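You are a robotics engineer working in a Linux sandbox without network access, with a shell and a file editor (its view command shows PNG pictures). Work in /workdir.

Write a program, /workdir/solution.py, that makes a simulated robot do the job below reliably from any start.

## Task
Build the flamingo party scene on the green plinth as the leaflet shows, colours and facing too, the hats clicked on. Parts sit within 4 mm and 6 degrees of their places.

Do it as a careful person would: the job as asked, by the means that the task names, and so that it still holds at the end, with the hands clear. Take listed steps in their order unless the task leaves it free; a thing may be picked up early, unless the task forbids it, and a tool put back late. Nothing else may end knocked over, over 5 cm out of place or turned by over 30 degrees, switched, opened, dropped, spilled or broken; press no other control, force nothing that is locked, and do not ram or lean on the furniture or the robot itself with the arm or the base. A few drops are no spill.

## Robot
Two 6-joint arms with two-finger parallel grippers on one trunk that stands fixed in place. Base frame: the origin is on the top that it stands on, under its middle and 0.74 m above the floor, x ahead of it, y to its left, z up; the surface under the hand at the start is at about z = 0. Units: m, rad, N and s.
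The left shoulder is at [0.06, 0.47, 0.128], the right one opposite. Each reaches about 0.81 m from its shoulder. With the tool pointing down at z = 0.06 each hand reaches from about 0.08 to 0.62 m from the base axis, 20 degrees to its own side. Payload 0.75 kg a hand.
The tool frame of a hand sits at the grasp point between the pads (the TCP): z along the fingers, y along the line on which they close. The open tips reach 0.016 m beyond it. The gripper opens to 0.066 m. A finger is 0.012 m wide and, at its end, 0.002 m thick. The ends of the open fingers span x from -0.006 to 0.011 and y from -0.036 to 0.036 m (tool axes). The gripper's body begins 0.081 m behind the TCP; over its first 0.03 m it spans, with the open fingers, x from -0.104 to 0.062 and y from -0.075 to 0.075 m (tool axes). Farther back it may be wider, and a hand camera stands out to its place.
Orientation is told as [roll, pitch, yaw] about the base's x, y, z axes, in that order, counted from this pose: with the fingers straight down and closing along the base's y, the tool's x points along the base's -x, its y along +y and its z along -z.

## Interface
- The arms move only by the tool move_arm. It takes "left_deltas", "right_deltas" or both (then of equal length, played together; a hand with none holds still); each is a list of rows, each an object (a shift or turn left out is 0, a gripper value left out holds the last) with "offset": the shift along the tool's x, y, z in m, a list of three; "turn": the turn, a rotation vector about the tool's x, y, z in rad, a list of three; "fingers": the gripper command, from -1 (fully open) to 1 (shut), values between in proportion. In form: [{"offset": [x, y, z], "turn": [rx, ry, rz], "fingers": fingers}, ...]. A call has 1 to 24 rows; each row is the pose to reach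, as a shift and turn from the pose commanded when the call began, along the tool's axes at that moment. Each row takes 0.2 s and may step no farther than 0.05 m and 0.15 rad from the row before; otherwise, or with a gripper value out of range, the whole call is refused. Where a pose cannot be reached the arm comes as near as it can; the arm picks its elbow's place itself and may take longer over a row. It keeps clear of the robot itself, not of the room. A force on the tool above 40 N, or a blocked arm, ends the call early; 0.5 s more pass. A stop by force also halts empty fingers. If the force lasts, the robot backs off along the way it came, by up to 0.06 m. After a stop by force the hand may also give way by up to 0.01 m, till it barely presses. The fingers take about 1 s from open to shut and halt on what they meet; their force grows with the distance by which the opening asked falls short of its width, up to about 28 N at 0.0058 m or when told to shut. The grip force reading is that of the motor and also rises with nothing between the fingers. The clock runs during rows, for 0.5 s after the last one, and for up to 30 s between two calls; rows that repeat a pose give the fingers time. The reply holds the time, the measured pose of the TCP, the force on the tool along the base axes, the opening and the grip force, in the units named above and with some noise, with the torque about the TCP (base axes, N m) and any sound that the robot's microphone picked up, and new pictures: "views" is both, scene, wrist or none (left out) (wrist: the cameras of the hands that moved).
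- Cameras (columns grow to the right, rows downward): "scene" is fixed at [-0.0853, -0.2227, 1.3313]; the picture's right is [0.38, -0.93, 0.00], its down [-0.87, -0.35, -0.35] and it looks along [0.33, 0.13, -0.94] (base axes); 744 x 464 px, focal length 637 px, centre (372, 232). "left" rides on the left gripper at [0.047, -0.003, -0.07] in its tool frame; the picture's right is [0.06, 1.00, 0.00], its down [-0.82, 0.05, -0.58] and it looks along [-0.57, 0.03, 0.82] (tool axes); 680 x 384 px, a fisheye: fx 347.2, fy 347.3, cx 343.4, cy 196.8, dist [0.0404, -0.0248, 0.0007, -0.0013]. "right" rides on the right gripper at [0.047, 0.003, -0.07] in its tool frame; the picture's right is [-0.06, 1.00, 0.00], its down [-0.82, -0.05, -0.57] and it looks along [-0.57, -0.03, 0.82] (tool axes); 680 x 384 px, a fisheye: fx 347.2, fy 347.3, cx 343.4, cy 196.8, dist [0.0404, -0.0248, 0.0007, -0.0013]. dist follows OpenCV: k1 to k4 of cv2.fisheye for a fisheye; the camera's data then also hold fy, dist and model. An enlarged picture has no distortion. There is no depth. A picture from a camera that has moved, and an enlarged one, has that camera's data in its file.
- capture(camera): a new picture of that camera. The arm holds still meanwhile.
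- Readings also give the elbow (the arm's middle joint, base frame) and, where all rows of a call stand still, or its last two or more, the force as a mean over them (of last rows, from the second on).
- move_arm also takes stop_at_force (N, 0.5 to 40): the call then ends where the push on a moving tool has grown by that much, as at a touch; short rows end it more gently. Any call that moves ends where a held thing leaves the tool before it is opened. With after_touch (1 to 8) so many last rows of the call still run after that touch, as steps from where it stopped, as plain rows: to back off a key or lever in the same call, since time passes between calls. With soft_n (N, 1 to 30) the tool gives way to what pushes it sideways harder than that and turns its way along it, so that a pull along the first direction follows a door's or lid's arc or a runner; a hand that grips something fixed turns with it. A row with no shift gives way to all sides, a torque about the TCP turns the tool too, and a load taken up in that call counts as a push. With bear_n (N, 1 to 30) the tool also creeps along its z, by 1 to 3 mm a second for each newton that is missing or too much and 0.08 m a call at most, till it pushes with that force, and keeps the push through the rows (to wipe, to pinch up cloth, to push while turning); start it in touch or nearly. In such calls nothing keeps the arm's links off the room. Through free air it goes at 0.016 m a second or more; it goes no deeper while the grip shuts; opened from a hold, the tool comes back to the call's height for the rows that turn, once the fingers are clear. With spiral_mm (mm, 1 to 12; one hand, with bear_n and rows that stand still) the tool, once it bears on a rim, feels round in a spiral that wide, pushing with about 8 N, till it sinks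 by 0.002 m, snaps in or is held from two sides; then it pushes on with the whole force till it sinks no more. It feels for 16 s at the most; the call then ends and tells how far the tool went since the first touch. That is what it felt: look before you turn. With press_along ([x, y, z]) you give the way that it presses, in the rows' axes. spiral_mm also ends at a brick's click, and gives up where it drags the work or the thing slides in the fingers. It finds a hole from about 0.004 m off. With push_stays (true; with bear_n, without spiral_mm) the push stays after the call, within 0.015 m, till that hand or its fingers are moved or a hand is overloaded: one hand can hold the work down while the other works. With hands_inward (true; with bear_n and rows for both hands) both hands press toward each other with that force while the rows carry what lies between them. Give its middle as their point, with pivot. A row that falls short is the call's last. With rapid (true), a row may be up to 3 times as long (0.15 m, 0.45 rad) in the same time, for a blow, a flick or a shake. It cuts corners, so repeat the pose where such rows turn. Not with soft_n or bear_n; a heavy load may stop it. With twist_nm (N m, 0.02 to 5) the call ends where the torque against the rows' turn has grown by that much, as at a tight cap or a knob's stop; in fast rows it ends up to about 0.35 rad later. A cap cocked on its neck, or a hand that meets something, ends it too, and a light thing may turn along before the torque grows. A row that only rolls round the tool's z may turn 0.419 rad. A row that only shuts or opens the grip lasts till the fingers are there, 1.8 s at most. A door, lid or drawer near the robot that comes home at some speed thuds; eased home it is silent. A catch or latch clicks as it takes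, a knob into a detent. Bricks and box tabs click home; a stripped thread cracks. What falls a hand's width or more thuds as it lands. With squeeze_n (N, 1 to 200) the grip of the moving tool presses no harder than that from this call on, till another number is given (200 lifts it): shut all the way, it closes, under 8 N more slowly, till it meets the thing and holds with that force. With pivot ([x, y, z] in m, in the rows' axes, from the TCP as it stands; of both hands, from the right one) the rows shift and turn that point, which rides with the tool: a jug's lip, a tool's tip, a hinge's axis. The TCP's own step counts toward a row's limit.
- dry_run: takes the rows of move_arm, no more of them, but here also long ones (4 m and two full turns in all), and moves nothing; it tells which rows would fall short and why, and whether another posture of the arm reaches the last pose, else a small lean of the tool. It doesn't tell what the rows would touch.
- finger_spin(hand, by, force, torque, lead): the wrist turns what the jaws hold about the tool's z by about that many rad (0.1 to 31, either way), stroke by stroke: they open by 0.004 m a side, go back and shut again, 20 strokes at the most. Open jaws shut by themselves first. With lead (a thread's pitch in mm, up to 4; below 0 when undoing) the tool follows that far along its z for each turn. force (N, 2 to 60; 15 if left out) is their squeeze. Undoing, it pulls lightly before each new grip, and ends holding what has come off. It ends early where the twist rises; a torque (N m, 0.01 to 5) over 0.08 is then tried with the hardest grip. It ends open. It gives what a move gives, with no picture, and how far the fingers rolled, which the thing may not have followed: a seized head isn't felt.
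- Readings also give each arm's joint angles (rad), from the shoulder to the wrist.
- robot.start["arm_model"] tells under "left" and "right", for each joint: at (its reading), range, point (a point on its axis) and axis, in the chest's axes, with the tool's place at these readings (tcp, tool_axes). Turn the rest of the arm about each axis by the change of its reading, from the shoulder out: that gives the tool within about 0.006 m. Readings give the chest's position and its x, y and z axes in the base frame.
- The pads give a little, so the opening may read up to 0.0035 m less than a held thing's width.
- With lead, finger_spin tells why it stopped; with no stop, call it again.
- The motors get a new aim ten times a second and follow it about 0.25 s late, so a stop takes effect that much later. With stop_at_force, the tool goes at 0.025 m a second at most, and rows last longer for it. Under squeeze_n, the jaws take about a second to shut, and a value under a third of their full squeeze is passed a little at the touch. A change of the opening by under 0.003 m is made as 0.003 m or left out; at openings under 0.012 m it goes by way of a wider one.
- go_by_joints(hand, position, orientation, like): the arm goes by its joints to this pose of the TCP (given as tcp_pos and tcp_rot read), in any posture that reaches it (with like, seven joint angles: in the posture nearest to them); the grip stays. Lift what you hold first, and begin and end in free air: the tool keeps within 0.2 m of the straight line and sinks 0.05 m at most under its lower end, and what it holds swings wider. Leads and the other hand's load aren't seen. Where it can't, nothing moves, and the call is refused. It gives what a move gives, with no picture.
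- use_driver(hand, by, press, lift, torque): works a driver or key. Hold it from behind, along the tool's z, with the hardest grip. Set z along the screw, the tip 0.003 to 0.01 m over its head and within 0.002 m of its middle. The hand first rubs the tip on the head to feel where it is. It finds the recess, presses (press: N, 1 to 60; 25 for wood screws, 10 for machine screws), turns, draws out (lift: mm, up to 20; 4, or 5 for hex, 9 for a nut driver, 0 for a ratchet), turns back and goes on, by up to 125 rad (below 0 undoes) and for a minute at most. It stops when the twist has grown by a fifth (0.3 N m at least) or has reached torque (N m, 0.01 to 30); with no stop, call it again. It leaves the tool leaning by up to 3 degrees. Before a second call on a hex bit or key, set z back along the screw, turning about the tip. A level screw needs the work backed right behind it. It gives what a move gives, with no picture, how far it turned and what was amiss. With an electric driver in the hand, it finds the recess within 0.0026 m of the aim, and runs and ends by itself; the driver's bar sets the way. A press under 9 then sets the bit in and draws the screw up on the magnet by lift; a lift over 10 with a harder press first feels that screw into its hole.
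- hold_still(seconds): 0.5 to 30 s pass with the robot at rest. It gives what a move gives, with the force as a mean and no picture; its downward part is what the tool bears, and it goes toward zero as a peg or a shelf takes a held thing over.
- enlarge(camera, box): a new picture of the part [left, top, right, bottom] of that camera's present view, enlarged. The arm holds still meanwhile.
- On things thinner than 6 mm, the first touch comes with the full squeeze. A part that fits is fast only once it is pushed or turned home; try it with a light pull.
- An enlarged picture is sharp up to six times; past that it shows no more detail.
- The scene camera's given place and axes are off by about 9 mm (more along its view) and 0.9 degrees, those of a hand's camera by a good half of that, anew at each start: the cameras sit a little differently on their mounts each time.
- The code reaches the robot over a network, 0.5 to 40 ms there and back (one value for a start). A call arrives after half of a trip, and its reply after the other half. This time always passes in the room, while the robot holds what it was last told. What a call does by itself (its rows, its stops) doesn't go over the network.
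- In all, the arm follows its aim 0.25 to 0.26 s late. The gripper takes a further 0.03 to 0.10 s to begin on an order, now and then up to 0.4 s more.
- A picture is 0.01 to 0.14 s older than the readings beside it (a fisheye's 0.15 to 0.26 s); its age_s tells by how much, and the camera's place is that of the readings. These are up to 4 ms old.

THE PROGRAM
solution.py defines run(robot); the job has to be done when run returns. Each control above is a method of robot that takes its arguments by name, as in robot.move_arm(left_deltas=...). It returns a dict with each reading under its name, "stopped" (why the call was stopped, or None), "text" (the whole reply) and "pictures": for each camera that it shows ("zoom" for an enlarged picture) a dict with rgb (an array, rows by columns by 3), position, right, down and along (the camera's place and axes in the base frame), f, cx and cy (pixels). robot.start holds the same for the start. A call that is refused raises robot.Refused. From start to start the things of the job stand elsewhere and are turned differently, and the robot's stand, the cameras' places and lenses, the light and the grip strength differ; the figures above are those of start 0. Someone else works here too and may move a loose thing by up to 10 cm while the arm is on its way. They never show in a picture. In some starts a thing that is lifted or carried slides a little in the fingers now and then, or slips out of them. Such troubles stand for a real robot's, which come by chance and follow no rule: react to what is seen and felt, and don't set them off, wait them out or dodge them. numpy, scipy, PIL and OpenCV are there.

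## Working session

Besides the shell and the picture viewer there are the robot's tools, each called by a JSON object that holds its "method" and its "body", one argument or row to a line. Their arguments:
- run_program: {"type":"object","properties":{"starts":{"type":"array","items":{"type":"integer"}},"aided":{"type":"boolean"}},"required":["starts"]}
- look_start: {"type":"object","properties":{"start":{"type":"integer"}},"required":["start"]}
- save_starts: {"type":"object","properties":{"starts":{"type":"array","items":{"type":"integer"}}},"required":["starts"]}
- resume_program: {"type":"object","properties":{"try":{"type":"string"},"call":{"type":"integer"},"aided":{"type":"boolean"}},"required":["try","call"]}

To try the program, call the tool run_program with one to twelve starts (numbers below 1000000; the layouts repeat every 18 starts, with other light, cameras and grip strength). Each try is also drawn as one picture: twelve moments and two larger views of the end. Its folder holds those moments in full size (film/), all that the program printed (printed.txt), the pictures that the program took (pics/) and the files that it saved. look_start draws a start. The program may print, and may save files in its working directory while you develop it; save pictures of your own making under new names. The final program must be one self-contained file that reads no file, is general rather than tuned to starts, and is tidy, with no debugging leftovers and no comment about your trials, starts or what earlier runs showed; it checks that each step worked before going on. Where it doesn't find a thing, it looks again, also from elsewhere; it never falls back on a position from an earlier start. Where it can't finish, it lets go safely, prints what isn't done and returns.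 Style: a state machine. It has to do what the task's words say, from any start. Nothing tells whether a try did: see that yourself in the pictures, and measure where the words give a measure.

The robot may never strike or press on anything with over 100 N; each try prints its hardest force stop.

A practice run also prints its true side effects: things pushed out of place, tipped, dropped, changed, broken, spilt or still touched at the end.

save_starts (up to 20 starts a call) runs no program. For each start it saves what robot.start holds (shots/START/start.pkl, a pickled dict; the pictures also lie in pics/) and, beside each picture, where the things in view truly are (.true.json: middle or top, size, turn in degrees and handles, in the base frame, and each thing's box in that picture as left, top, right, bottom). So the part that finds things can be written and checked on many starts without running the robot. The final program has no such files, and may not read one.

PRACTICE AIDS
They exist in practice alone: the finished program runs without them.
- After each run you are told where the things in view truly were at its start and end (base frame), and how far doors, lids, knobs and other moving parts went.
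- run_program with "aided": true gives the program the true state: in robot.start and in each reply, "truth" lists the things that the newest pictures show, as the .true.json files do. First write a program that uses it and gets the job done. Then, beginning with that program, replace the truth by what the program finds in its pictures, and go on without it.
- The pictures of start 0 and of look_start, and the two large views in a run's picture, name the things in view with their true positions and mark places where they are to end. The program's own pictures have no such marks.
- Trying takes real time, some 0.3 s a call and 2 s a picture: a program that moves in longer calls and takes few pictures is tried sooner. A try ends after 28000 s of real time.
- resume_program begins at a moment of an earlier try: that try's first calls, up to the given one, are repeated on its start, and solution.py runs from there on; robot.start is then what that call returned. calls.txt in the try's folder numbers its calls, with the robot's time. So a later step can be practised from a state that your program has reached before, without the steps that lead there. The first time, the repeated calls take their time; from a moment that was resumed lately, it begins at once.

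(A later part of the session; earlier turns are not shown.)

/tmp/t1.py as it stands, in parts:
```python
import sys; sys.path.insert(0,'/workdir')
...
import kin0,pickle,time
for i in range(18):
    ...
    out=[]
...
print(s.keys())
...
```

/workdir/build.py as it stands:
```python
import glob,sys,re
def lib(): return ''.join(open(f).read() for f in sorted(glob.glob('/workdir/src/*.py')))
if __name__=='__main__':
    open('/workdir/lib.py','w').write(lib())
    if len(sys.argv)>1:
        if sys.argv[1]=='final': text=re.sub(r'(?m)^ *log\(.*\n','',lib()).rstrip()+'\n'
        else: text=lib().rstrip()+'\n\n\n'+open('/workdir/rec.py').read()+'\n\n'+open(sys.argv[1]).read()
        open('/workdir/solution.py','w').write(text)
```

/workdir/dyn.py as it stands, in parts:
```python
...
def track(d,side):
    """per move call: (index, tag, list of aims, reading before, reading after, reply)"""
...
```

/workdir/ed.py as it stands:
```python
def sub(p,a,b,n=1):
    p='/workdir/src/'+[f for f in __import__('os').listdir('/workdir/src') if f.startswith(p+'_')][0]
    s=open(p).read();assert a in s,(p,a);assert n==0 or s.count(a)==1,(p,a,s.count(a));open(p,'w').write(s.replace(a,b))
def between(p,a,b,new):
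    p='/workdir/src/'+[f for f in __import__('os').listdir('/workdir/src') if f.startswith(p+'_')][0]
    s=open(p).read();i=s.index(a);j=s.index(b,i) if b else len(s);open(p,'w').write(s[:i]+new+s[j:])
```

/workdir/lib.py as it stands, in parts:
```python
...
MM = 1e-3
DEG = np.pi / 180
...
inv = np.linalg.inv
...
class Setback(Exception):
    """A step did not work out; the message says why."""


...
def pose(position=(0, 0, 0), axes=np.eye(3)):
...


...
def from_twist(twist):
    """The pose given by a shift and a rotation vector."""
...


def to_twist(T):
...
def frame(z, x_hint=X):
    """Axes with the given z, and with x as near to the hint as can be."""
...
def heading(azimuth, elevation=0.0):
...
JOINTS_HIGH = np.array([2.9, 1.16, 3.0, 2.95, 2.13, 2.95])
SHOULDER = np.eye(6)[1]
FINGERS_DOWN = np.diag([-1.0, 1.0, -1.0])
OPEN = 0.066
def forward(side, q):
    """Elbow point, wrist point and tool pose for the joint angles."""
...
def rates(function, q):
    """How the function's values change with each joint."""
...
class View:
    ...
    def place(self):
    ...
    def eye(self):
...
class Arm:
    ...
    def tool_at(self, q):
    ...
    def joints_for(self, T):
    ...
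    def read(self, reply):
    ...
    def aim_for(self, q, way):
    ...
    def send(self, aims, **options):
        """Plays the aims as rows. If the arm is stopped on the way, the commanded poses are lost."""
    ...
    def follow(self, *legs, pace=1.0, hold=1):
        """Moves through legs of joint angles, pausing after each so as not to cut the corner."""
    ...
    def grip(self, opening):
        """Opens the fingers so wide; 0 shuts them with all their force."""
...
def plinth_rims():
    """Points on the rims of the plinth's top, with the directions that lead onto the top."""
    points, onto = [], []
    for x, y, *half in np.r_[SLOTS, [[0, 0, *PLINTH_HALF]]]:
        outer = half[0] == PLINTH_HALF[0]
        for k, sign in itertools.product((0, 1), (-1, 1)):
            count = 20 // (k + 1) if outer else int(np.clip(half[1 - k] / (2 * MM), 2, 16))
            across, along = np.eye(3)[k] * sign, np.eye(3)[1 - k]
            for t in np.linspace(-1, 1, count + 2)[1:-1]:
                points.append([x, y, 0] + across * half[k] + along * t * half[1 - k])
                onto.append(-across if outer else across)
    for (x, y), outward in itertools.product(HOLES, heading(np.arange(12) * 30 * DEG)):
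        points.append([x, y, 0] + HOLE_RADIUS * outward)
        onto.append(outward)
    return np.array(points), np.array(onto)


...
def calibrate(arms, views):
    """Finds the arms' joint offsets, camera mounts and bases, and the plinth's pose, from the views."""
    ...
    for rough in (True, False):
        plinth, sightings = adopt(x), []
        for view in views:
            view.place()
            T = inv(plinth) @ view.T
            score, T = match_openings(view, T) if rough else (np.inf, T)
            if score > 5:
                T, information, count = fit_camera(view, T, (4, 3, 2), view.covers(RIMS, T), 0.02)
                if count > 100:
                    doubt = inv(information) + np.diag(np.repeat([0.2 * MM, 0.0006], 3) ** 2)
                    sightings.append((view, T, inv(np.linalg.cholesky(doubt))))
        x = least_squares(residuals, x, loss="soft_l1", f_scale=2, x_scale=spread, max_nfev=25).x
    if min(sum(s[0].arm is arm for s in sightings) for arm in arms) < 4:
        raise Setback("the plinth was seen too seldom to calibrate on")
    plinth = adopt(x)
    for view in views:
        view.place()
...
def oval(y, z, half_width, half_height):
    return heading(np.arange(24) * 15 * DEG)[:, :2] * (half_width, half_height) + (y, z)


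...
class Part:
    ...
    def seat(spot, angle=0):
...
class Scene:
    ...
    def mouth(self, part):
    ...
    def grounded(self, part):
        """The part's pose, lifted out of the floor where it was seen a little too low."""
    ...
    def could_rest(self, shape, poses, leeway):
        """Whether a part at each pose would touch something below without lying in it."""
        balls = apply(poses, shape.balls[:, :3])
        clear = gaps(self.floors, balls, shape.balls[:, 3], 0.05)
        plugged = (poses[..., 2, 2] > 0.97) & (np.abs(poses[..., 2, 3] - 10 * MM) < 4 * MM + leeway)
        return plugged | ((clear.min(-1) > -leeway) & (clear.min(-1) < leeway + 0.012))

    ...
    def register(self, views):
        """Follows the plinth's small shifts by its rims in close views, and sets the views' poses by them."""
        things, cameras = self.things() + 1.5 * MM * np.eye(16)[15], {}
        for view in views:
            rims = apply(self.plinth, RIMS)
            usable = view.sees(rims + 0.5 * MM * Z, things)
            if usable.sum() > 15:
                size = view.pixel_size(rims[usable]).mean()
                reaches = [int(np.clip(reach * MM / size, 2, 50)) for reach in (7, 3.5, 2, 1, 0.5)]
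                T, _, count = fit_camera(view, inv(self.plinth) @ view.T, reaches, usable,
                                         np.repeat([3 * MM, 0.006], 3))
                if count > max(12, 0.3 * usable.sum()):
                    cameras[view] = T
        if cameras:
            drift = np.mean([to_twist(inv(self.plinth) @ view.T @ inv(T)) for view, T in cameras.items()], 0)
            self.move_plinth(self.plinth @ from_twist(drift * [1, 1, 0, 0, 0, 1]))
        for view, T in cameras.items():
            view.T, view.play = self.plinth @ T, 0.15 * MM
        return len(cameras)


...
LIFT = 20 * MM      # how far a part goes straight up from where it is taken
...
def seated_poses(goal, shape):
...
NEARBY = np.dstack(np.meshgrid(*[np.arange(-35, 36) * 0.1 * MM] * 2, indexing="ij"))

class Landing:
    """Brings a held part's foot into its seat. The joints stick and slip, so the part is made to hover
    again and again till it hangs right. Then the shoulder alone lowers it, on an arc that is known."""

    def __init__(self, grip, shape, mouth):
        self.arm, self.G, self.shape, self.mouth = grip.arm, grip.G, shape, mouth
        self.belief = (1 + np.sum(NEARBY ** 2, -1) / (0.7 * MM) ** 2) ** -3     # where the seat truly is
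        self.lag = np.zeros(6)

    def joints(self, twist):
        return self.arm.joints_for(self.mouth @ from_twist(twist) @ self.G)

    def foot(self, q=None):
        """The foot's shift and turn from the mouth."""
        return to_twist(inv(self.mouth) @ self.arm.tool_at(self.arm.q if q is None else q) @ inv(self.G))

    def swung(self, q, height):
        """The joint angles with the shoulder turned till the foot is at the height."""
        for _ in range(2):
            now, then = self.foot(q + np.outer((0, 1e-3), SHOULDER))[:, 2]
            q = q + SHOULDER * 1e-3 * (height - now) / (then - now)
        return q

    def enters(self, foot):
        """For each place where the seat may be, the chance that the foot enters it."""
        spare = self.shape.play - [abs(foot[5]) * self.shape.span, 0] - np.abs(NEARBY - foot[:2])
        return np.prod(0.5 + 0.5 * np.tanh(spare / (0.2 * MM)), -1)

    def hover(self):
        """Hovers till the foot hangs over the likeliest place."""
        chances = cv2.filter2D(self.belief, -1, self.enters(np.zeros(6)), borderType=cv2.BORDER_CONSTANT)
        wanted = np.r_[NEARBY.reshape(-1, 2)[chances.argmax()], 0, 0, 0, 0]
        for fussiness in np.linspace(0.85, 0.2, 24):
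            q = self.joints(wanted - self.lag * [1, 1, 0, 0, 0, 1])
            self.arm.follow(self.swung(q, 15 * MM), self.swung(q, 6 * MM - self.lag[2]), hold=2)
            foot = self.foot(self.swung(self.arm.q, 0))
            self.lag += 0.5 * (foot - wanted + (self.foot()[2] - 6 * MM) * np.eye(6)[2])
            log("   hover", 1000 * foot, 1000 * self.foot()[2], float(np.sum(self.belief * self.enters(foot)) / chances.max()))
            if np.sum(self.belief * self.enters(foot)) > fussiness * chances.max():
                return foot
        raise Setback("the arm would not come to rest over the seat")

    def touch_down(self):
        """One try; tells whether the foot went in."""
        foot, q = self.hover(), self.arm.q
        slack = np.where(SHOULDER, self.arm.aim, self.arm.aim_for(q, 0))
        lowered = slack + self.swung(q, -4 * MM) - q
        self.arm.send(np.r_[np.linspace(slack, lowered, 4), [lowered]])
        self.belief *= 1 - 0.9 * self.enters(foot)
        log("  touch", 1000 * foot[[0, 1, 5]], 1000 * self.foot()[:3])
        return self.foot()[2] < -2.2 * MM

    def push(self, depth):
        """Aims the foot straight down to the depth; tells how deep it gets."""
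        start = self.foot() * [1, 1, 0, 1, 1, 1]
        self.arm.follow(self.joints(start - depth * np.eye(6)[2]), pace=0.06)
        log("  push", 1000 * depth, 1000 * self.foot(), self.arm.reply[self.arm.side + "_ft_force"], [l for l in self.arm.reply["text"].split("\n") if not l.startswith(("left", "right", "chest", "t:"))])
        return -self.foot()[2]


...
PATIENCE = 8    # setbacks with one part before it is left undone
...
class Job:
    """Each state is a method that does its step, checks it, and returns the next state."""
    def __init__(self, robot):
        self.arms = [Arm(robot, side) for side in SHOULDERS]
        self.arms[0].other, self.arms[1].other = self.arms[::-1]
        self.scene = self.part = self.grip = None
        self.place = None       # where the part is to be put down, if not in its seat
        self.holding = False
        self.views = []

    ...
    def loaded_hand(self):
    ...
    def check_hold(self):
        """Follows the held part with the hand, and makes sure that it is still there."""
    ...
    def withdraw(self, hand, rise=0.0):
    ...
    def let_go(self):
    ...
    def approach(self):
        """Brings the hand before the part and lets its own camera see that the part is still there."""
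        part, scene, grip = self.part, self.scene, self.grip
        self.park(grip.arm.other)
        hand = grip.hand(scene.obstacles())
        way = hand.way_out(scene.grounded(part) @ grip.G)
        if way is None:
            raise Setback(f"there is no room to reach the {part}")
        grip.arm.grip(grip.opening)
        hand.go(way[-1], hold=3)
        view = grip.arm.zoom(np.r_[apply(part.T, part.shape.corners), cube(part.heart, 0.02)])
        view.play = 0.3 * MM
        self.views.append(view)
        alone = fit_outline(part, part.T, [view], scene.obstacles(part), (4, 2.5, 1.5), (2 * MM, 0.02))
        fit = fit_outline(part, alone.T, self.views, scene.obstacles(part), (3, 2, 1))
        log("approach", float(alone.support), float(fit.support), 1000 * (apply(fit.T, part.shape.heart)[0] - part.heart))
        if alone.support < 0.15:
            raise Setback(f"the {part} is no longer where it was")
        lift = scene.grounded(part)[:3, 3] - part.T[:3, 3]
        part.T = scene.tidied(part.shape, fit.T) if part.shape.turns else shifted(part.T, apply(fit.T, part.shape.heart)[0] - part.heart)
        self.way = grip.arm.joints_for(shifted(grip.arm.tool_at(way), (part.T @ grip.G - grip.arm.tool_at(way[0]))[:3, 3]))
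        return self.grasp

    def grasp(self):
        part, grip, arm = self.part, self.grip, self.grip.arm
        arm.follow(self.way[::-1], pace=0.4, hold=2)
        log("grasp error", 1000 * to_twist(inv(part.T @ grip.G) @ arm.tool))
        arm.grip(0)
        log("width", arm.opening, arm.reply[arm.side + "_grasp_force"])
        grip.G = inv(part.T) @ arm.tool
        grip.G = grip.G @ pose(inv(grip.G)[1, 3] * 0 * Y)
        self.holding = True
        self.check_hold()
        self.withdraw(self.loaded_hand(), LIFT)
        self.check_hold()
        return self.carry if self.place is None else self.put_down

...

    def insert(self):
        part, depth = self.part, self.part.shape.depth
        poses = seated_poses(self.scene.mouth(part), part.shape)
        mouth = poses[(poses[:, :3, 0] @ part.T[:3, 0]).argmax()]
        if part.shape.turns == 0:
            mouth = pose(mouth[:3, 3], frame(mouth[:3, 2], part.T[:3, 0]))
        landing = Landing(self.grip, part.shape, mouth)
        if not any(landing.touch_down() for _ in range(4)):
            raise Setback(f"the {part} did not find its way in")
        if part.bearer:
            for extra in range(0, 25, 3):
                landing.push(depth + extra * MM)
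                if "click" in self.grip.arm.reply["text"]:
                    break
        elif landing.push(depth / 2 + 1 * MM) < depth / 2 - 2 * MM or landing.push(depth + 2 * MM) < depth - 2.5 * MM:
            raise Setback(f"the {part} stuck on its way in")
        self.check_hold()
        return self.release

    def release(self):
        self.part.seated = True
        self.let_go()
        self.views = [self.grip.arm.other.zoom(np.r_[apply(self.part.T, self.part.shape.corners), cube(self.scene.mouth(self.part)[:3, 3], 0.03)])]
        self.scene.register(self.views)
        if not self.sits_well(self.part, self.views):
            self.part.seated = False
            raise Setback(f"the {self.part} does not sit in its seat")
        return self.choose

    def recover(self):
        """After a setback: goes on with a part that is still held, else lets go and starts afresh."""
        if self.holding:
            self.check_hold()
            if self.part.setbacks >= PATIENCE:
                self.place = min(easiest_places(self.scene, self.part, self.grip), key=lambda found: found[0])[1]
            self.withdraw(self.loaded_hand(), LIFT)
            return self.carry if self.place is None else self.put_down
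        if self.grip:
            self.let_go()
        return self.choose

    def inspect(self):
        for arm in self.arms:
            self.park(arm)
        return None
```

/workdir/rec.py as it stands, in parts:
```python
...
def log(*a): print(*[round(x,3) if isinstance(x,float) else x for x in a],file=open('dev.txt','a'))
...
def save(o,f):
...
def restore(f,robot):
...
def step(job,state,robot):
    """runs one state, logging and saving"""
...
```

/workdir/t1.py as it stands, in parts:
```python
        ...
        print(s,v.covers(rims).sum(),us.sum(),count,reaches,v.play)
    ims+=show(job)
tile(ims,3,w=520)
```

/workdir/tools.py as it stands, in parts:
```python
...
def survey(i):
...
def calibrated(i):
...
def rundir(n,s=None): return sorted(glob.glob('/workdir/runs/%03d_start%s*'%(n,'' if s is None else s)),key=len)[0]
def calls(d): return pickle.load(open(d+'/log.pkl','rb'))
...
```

```bash
cd /workdir && cut -c1-230 runs/023_start0/dev.txt
```

```text
0 tip [-0.32 -0.65  0.2 ] F [-1.08 -2.05 -0.45] tau [0. 0. 0. 0. 0. 0.] read [-0.04 -0.48 -1.13 -0.04 -0.55 -0.03] dq [ 0.15 -0.5  -0.26  0.07  4.16  0.  ]
5 tip [-0.9  -0.52  0.  ] F [ 1.05  3.56 13.76] tau [0.   1.46 1.09 0.   0.01 0.  ] read [-0.17  4.11  4.18 -0.07  0.43  0.06] dq [-1.65 -0.22  0.29  7.18  3.37 -9.  ]
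10 tip [-0.87 -0.52  0.  ] F [ 0.95  3.38 17.96] tau [0.   2.92 2.18 0.   0.01 0.  ] read [-0.12  5.39  5.1  -0.2   0.48  0.01] dq [-0.46 -0.4   0.52  4.77  2.98 -5.  ]
15 tip [-0.86 -0.51 -0.  ] F [ 2.37  6.36 25.8 ] tau [0.   4.38 3.27 0.   0.02 0.  ] read [-0.08  7.9   8.01 -0.13  1.01  0.02] dq [-0.46 -0.97  1.3   4.78  1.72 -5.  ]
20 tip [-0.85 -0.48 -0.1 ] F [ 2.7   7.58 29.31] tau [0.   5.84 4.36 0.   0.02 0.  ] read [-0.14  9.12  9.34 -0.16  1.33  0.04] dq [-0.45 -1.81  2.89  4.78 -1.06 -5.  ]
25 tip [-0.85 -0.57 -0.1 ] F [ 3.15  8.02 35.38] tau [0.   7.3  5.45 0.01 0.03 0.  ] read [-0.1  10.93 10.89 -0.15  1.44  0.07] dq [-0.56 -2.52  3.84  4.73 -2.15 -7.  ]
the right arm was stopped: stopped in row 4 (right hand): the force on the tool passed its limit at 42 N (the readings are from after the stop); the commanded pose is now the measured one
0 tip [0.22 1.39 0.86] F [-0.14 -0.24  1.24] tau [0. 0. 0. 0. 0. 0.] read [-0.1   0.38  0.2   0.08 -0.05  0.09] dq [  0.4    0.4   -0.76  25.09   0.06 -22.  ]
5 tip [ 0.2 -0.5 -0.4] F [-0.5   4.83  5.63] tau [ 0.    1.83  1.44 -0.16 -0.1   0.  ] read [-0.45  2.63  3.42 -0.52 -0.12 -0.13] dq [ -1.39   0.44   1.52   6.07   0.2  -14.  ]
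10 tip [ 0.2  -0.66 -0.44] F [1.11 8.67 8.89] tau [ 0.    3.65  2.88 -0.31 -0.21  0.  ] read [-0.49  4.21  5.97 -0.93 -0.4  -0.26] dq [ -0.44   0.09  -0.88 -20.93  -0.36  11.  ]
15 tip [ 0.1  -0.66 -0.44] F [ 1.55 12.3  11.57] tau [ 0.    5.48  4.31 -0.47 -0.31  0.  ] read [-0.72  5.65  8.23 -1.23 -0.49 -0.3 ] dq [ -0.22   0.03  -0.9  -21.92  -0.24   5.  ]
20 tip [ 0.06 -0.7  -0.47] F [ 1.39 13.23 16.3 ] tau [ 0.    7.3   5.75 -0.63 -0.42  0.  ] read [-0.88  7.38  9.83 -1.39 -0.57 -0.32] dq [  3.92  -1.04  -1.22 -34.85  -6.82   5.  ]
25 tip [ 0.08 -0.96 -0.51] F [-0.68 18.76 16.9 ] tau [ 0.    9.13  7.19 -0.78 -0.52  0.  ] read [-1.9   8.24 11.86 -1.74 -0.58 -0.42] dq [  5.7   -1.83  -3.2  -63.86  -8.82  30.  ]
30 tip [ 0.2  -1.3  -0.54] F [ 1.4  21.99 22.06] tau [ 0.   10.95  8.63 -0.94 -0.63  0.  ] read [-1.61 10.58 14.94 -2.03 -0.29 -0.41] dq [  6.69  -2.76  -3.67 -79.91 -10.76  37.  ]
0 tip [ 0.01 -0.01  0.11] F [-0.96 -3.48  1.46] tau [0. 0. 0. 0. 0. 0.] read [ 0.16 -0.05 -1.2  -0.25 -0.66  0.04] dq [ 0.51  0.32 -0.51  0.03  1.42  0.  ]
5 tip [-0.16 -0.04 -0.04] F [ 4.74  3.05 13.8 ] tau [ 0.    1.37  0.94  0.38 -0.36  0.  ] read [ 0.88  4.    3.73  1.98 -1.16  0.12] dq [-2.24 -0.42 -2.09  7.22 -0.09  0.  ]
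10 tip [-0.12 -0.34 -0.15] F [12.64  6.41 18.25] tau [ 0.    2.75  1.88  0.75 -0.71  0.  ] read [ 2.55  5.64  6.1   3.52 -1.64  0.17] dq [-10.64  -5.21  -2.64  21.32  -7.21   2.  ]
15 tip [-0.29 -0.64 -0.06] F [18.51  9.08 24.23] tau [ 0.    4.12  2.81  1.13 -1.07  0.  ] read [ 3.7   7.78  8.65  4.9  -1.91  0.18] dq [-18.33 -10.63  -3.17  36.19 -13.53   5.  ]
the right arm was stopped: stopped in row 3 (right hand): the force on the tool passed its limit at 48 N (the readings are from after the stop); the commanded pose is now the measured one
0 tip [ 0.11 -0.32  0.09] F [-1.45 -2.37  1.17] tau [0. 0. 0. 0. 0. 0.] read [-0.07  0.25 -0.67  0.08 -0.3  -0.04] dq [-0.21 -0.79  0.18 -2.08  0.37  4.  ]
5 tip [-0.04 -1.13 -0.48] F [ 0.31  5.44 13.24] tau [ 0.    1.75  1.1  -0.39 -0.25  0.  ] read [-0.49  5.02  4.6  -1.89 -0.29 -0.11] dq [  3.11  -1.7   -0.33 -13.89  -1.26  -1.  ]
10 tip [-0.13 -1.36 -0.73] F [-4.91  9.07 17.15] tau [ 0.    3.5   2.21 -0.79 -0.49  0.  ] read [-2.49  6.71  5.82 -2.93 -0.62 -0.13] dq [ 12.83  -7.08  -0.1  -34.72 -11.8    2.  ]
15 tip [-0.18 -1.48 -0.84] F [-6.25 13.57 24.96] tau [ 0.    5.25  3.31 -1.18 -0.74  0.  ] read [-3.61  9.64  8.63 -4.16 -0.94 -0.11] dq [ 20.5  -10.67  -1.13 -52.36 -18.42  -3.  ]
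20 tip [-0.11 -1.7  -1.16] F [-8.59 19.52 30.14] tau [ 0.    6.99  4.42 -1.58 -0.98  0.  ] read [-5.09 11.94 11.34 -5.42 -0.86 -0.11] dq [ 28.29 -14.02  -1.83 -70.96 -25.84  -7.  ]
the right arm was stopped: stopped in row 2 (right hand): the force on the tool passed its limit at 52 N (the readings are from after the stop); the commanded pose is now the measured one
```

```bash
cd /workdir && export OMP_NUM_THREADS=1; cat > t2.py <<'E'
from dyn import *
D=[];g=0
L=calls(rundir(23,0))
side='right'
rows=track(rundir(23,0),side)
for i,t,A,b,a,o in rows:
        if o['stopped'] or len(A)!=5 or np.abs(A[-1]-A[1]).max()>1e-9: g+=1;continue
        f=lambda q:(lambda T:np.c_[T[:,:3,3],Rotation.from_matrix(T[:,:3,:3]@T[0,:3,:3].T).as_rotvec()])(forward(side,q)[2])
        J=rates(f,a)
        F=np.r_[o.get(side+'_mean force',o[side+'_ft_force']),o[side+'_moment']]
        D.append(np.r_[A[-1]-a,-J.T@F,g])
D=np.array(D);print(D.shape)
G=(D[:,12:13]==np.unique(D[:,12])).astype(float)
for j in range(6):
    X_=np.c_[D[:,j],G]
    c,res,_,_=np.linalg.lstsq(X_,D[:,6+j],rcond=None)
    print(j,c,'rms',np.std(X_@c-D[:,6+j]),'sd lag',D[:,j].std(),'sd tau',D[:,6+j].std())
print(np.c_[1000*D[:,:6],D[:,6:]])
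E
python3 t2.py
```

```text
(22, 13)
0 [179.24  -0.21  -0.5    0.45  -0.04] rms 0.19319195103310075 sd lag 0.009184210888553071 sd tau 1.7666779817704041
1 [207.98   3.55   1.58   2.51   3.41] rms 0.6474666356061902 sd lag 0.016972833886886494 sd tau 3.588812980815394
2 [352.44   2.35   0.57   1.62   2.38] rms 0.8228728386244881 sd lag 0.012659680113335906 sd tau 4.3311463789791285
3 [58.71  0.08  0.19 -0.02 -0.13] rms 0.47006145705601576 sd lag 0.03590619117823983 sd tau 2.171701944590362
4 [76.38  0.81  0.24 -0.36 -0.2 ] rms 0.3222883393658549 sd lag 0.005525546649464844 sd tau 0.8252222509178831
5 [ 7.17 -0.01 -0.2   0.14 -0.11] rms 0.053965203896557686 sd lag 0.012447990976010804 sd tau 0.17218494721794808
[[ -0.15 -12.74  -5.89   0.58  -4.76   0.15  -0.04  -0.48  -1.13  -0.04  -0.55  -0.03  11.  ]
 [  1.65   5.61   5.71  -6.4   -3.74   9.15  -0.17   4.11   4.18  -0.07   0.43   0.06  11.  ]
 [  0.46  11.3   10.28  -3.88  -3.12   5.15  -0.12   5.39   5.1   -0.2    0.48   0.01  11.  ]
 [  0.46  17.39  14.3   -3.76  -1.63   5.15  -0.08   7.9    8.01  -0.13   1.01   0.02  11.  ]
 [  0.45  23.74  17.51  -3.65   1.39   5.15  -0.14   9.12   9.34  -0.16   1.33   0.04  11.  ]
 [  0.56  29.96  21.36  -3.47   2.71   7.15  -0.1   10.93  10.89  -0.15   1.44   0.07  11.  ]
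 [ -0.4  -13.81  -5.39 -24.44  -0.66  22.15  -0.1    0.38   0.2    0.08  -0.05   0.09  23.  ]
 [  1.39   6.26   6.02 -23.07  -4.88  14.15  -0.45   2.63   3.42  -0.52  -0.12  -0.13  23.  ]
 [  0.44  13.5   14.74 -13.57  -8.4  -10.85  -0.49   4.21   5.97  -0.93  -0.4   -0.26  23.  ]
 [  0.22  20.44  21.1  -28.23 -12.44  -4.85  -0.72   5.65   8.23  -1.23  -0.49  -0.3   23.  ]
 [ -3.92  28.4   27.75 -30.94  -8.68  -4.85  -0.88   7.38   9.83  -1.39  -0.57  -0.32  23.  ]
 [ -5.7   36.08  36.06 -17.58  -9.5  -29.85  -1.9    8.24  11.86  -1.74  -0.58  -0.42  23.  ]
 [ -6.69  43.9   42.86 -17.17 -10.38 -36.85  -1.61  10.58  14.94  -2.03  -0.29  -0.41  23.  ]
 [ -0.51 -12.72  -5.64   0.62  -2.02   0.15   0.16  -0.05  -1.2   -0.25  -0.66   0.04  33.  ]
 [  2.24   5.81   7.42  34.79 -13.71   0.15   0.88   4.     3.73   1.98  -1.16   0.12  33.  ]
 [ 10.64  15.78  12.11  58.21 -16.19  -1.85   2.55   5.64   6.1    3.52  -1.64   0.17  33.  ]
 [ 18.33  26.39  16.77  80.84 -19.47  -4.85   3.7    7.78   8.65   4.9   -1.91   0.18  33.  ]
 [  0.21 -15.19  -6.33   2.73  -0.97  -3.85  -0.07   0.25  -0.67   0.08  -0.3   -0.04  45.  ]
 [ -3.11   7.1    6.39 -28.73  -8.91   1.15  -0.49   5.02   4.6   -1.89  -0.29  -0.11  45.  ]
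 [-12.83  19.08  11.03 -47.33  -5.65  -1.85  -2.49   6.71   5.82  -2.93  -0.62  -0.13  45.  ]
 [-20.5   29.27  16.92 -69.12  -5.66   3.15  -3.61   9.64   8.63  -4.16  -0.94  -0.11  45.  ]
 [-28.29  39.21  22.49 -89.94  -4.87   7.15  -5.09  11.94  11.34  -5.42  -0.86  -0.11  45.  ]]
```

```bash
cd /workdir
cat > e6.py <<'E'
from ed import *
# denser inner rims
sub('e','''            count = 20 // (k + 1) if outer else int(np.clip(half[1 - k] / (2 * MM), 2, 16))
''','''            count = 20 // (k + 1) if outer else int(np.clip(half[1 - k] / (0.7 * MM), 6, 32))
''')
sub('e','heading(np.arange(12) * 30 * DEG)','heading(np.arange(24) * 15 * DEG)')
sub('e','if count > 100:','if count > 200:')
sub('b','''SHOULDER = np.eye(6)[1]
''','''STIFFNESS = np.array([180, 220, 370, 59, 90, 10])      # N m per rad that a joint is off its aim
SHOULDER = np.eye(6)[1]
''')
between('j','class Landing:',None,'''class Landing:
    """Brings a held part's foot into its seat. The joints stick and slip, so the part is made to hover
    again and again till it hangs right. Then the shoulder alone lowers it, on an arc that is known."""

    def __init__(self, grip, shape):
        self.grip, self.arm, self.shape, self.mouth = grip, grip.arm, shape, None
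        self.belief = (1 + np.sum(NEARBY ** 2, -1) / (0.7 * MM) ** 2) ** -3     # where the seat truly is
        self.lag = np.zeros(6)

    def joints(self, twist):
        return self.arm.joints_for(self.mouth @ from_twist(twist) @ self.grip.G)

    def foot(self, q=None):
        """The foot's shift and turn from the mouth."""
        return to_twist(inv(self.mouth) @ self.arm.tool_at(self.arm.q if q is None else q) @ inv(self.grip.G))

    @property
    def depth(self):
        return -self.foot()[2]

    def swung(self, q, height):
        """The joint angles with the shoulder turned till the foot is at the height."""
        for _ in range(2):
            now, then = self.foot(q + np.outer((0, 1e-3), SHOULDER))[:, 2]
            q = q + SHOULDER * 1e-3 * (height - now) / (then - now)
        return q

    def enters(self, foot):
        """For each place where the seat may be, the chance that the foot enters it."""
        play = np.maximum(self.shape.play - [abs(foot[5]) * self.shape.span, 0], 0.02 * MM)
        edges = np.tanh((NEARBY - foot[:2] + [[[play]], [[-play]]]) / (0.4 * MM))
        return np.prod(edges[0] - edges[1], -1) / 4

    def hover(self):
        """Hovers till the foot hangs over the likeliest place."""
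        chances = cv2.filter2D(self.belief, -1, self.enters(np.zeros(6)), borderType=cv2.BORDER_CONSTANT)
        wanted = np.r_[NEARBY.reshape(-1, 2)[chances.argmax()], 0, 0, 0, 0]
        for fussiness in np.linspace(0.88, 0.1, 30):
            q = self.joints(wanted - self.lag * [1, 1, 0, 0, 0, 1])
            self.arm.follow([self.swung(q, 15 * MM)] * 2, self.swung(q, 6 * MM - self.lag[2]), hold=2)
            foot = self.foot(self.swung(self.arm.q, 0))
            self.lag += 0.4 * (foot - wanted - (self.depth + 6 * MM) * np.eye(6)[2])
            log("   hover", 1000 * foot, -1000 * self.depth, float(np.sum(self.belief * self.enters(foot)) / chances.max()))
            if np.sum(self.belief * self.enters(foot)) > fussiness * chances.max():
                break
        return foot

    def touch_down(self):
        """One try; tells whether the foot went in. If not, the foot is lifted again."""
        foot, q = self.hover(), self.arm.q
        for aim, least, enough in np.array([(3.5, 1, 2.6), (7, 3.5, 3.5)]) * MM:
            self.arm.send(np.array([self.arm.aim_for(self.swung(q, -aim), SHOULDER)] * 2))
            log("  touch", 1000 * foot[[0, 1, 5]], 1000 * self.foot()[:3], self.arm.reply[self.arm.side + "_ft_force"])
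            if self.depth > enough:
                return True
            if self.depth < least:
                break
        self.belief *= 1 - self.enters(foot)
        self.arm.send(np.array([self.arm.aim_for(self.swung(q, 10 * MM), -SHOULDER)] * 2))
        return False

    def push(self, depth, force=0.0):
        """Moves the foot straight down to the depth and presses there; tells whether it gets that deep."""
        q = self.joints(np.r_[self.foot()[:2], -depth, 0, 0, 0])
        torque = -force * rates(self.foot, q)[2]
        aim = self.arm.aim_for(q, np.clip((q - self.arm.q) / 0.005 + torque / 0.5, -1, 1)) + torque / STIFFNESS
        self.arm.send(np.linspace(self.arm.aim, aim, 3)[[1, 2, 2]])
        log("  push", 1000 * depth, force, 1000 * self.foot(), self.arm.reply[self.arm.side + "_ft_force"], [l for l in self.arm.reply["text"].split("\\n") if not l.startswith(("left", "right", "chest", "t:"))])
        return self.depth > depth - 1.5 * MM

    def slide_home(self):
        """Lets a loose fit down to the bottom of its seat."""
        self.push(0.65 * self.shape.depth)
        return any(self.push(self.shape.depth, force) for force in (1, 4, 7)) or self.depth > self.shape.depth - 3 * MM

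    def click_home(self):
        """Presses a push fit harder and harder till it clicks."""
        for force in range(3, 31, 3):
            self.push(self.depth, force)
            if "click" in self.arm.reply["text"]:
                return True
        return False
''')
between('k','    def insert(self):','    def release(self):','''    def insert(self):
        part, landing = self.part, self.landing
        poses = seated_poses(self.scene.mouth(part), part.shape)
        landing.mouth = poses[(poses[:, :3, 0] @ part.T[:3, 0]).argmax()]
        if part.shape.turns == 0:
            landing.mouth = pose(poses[0, :3, 3], frame(poses[0, :3, 2], part.T[:3, 0]))
        if not (landing.touch_down() or landing.touch_down()):
            raise Setback(f"the {part} did not find its way in", 0.3)
        if not (landing.click_home() if part.bearer else landing.slide_home()):
            raise Setback(f"the {part} stuck on its way in", 0.5)
        self.check_hold()
        return self.release

''')
sub('a','''    """A step did not work out; the message says why."""
''','''    """A step did not work out. The message says why, the weight how much patience that costs."""

    def __init__(self, message, weight=1.0):
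        super().__init__(message)
        self.weight = weight
''')
sub('k','''        grip.G = grip.G @ pose(inv(grip.G)[1, 3] * 0 * Y)
        self.holding = True
''','''        self.holding, self.landing = True, Landing(grip, part.shape)
''')
sub('k','self.scene = self.part = self.grip = None','self.scene = self.part = self.grip = self.landing = None')
sub('k','''        lift = scene.grounded(part)[:3, 3] - part.T[:3, 3]
''','')
sub('h','''        plugged = (poses[..., 2, 2] > 0.97) & (np.abs(poses[..., 2, 3] - 10 * MM) < 4 * MM + leeway)''','''        plugged = (poses[..., 2, 2] > 0.97) & (np.abs(poses[..., 2, 3] - 14 * MM) < 8 * MM + leeway)''')
sub('h','if usable.sum() > 15:','if usable.sum() > 20:')
sub('h','if count > max(12, 0.3 * usable.sum()):','if count > max(16, 0.3 * usable.sum()):')
between('k','    def recover(self):','    def inspect(self):','''    def recover(self):
        """After a setback: goes on with a part that is still held, else lets go and starts afresh."""
        if self.holding:
            self.check_hold()
            if self.part.setbacks < PATIENCE:
                self.withdraw(self.loaded_hand(), LIFT)
                return self.carry if self.place is None else self.put_down
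        if self.grip:
            self.let_go()
        return self.choose

''')
E
python3 e6.py && cat > exp/full.py <<'E'
RESUME=None
def main(robot):
    if RESUME: job,name=restore(RESUME,robot);state=getattr(job,name);[a.read(robot.start) for a in job.arms]
    else: job=Job(robot);state=job.survey
    total=0
    while state:
        try: state=step(job,state,robot)
        except Setback as s:
            log('!! SETBACK',s);total+=s.weight
            if job.scene is None or total>30: break
            job.part.setbacks+=2*s.weight;state=job.recover
            if job.part.setbacks>PATIENCE+6: break
    if job.scene: save((job,'choose',CALLS[0]),'s%04d_end.pkl'%CALLS[0]);print('undone',[str(p) for p in job.scene.parts if not p.seated],'setbacks %.1f'%total)
E
python3 build.py exp/full.py; export OMP_NUM_THREADS=1 OPENBLAS_NUM_THREADS=1; sed -i 's/^    ims+=show/    print(S.register(job.views));ims+=show/' t1.py; python3 t1.py; cat > t3.py <<'E'
from tools import *
for i in (0,5,9):
    A,V,P,tr=calibrated(i);old={n:a.offsets.copy() for n,a in A.items()}
    A,V,tr=survey(i);t=time.time();P2=calibrate(list(A.values()),V)
    print(i,time.time()-t,1000*to_twist(inv(P)@P2),[1000*(a.offsets-old[n]) for n,a in A.items()])
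E
python3 t3.py
```

```text
0 180 97 91 [45, 22, 13, 6, 3] 0.00015
0 112 82 54 [50, 28, 16, 8, 4] 0.001
2
2 432 170 137 [42, 21, 12, 6, 3] 0.00015
2 128 38 33 [50, 29, 16, 8, 4] 0.001
2
7 111 76 41 [50, 27, 15, 7, 3] 0.001
7 145 72 56 [46, 23, 13, 6, 3] 0.00015
2
0 3.0310163497924805 [ 0.22  0.12 -0.   -0.   -0.    0.24] [array([ 0.48, -0.56,  0.  , -0.03,  0.04, -0.44]), array([ 0.08,  1.2 , -0.62, -0.41, -0.  ,  1.57])]
5 2.7284340858459473 [-0.06 -0.02  0.   -0.01  0.    0.12] [array([-0.17,  0.08, -0.36,  0.02,  0.26, -2.1 ]), array([ 0.2 ,  0.15,  0.24,  0.04, -0.23,  0.08])]
9 2.87581467628479 [-0.06  0.02 -0.01 -0.   -0.    0.16] [array([-0.12, -0.21,  0.1 ,  0.02, -0.16, -0.71]), array([ 0.26,  0.04, -0.75, -0.24,  0.55, -0.16])]
```

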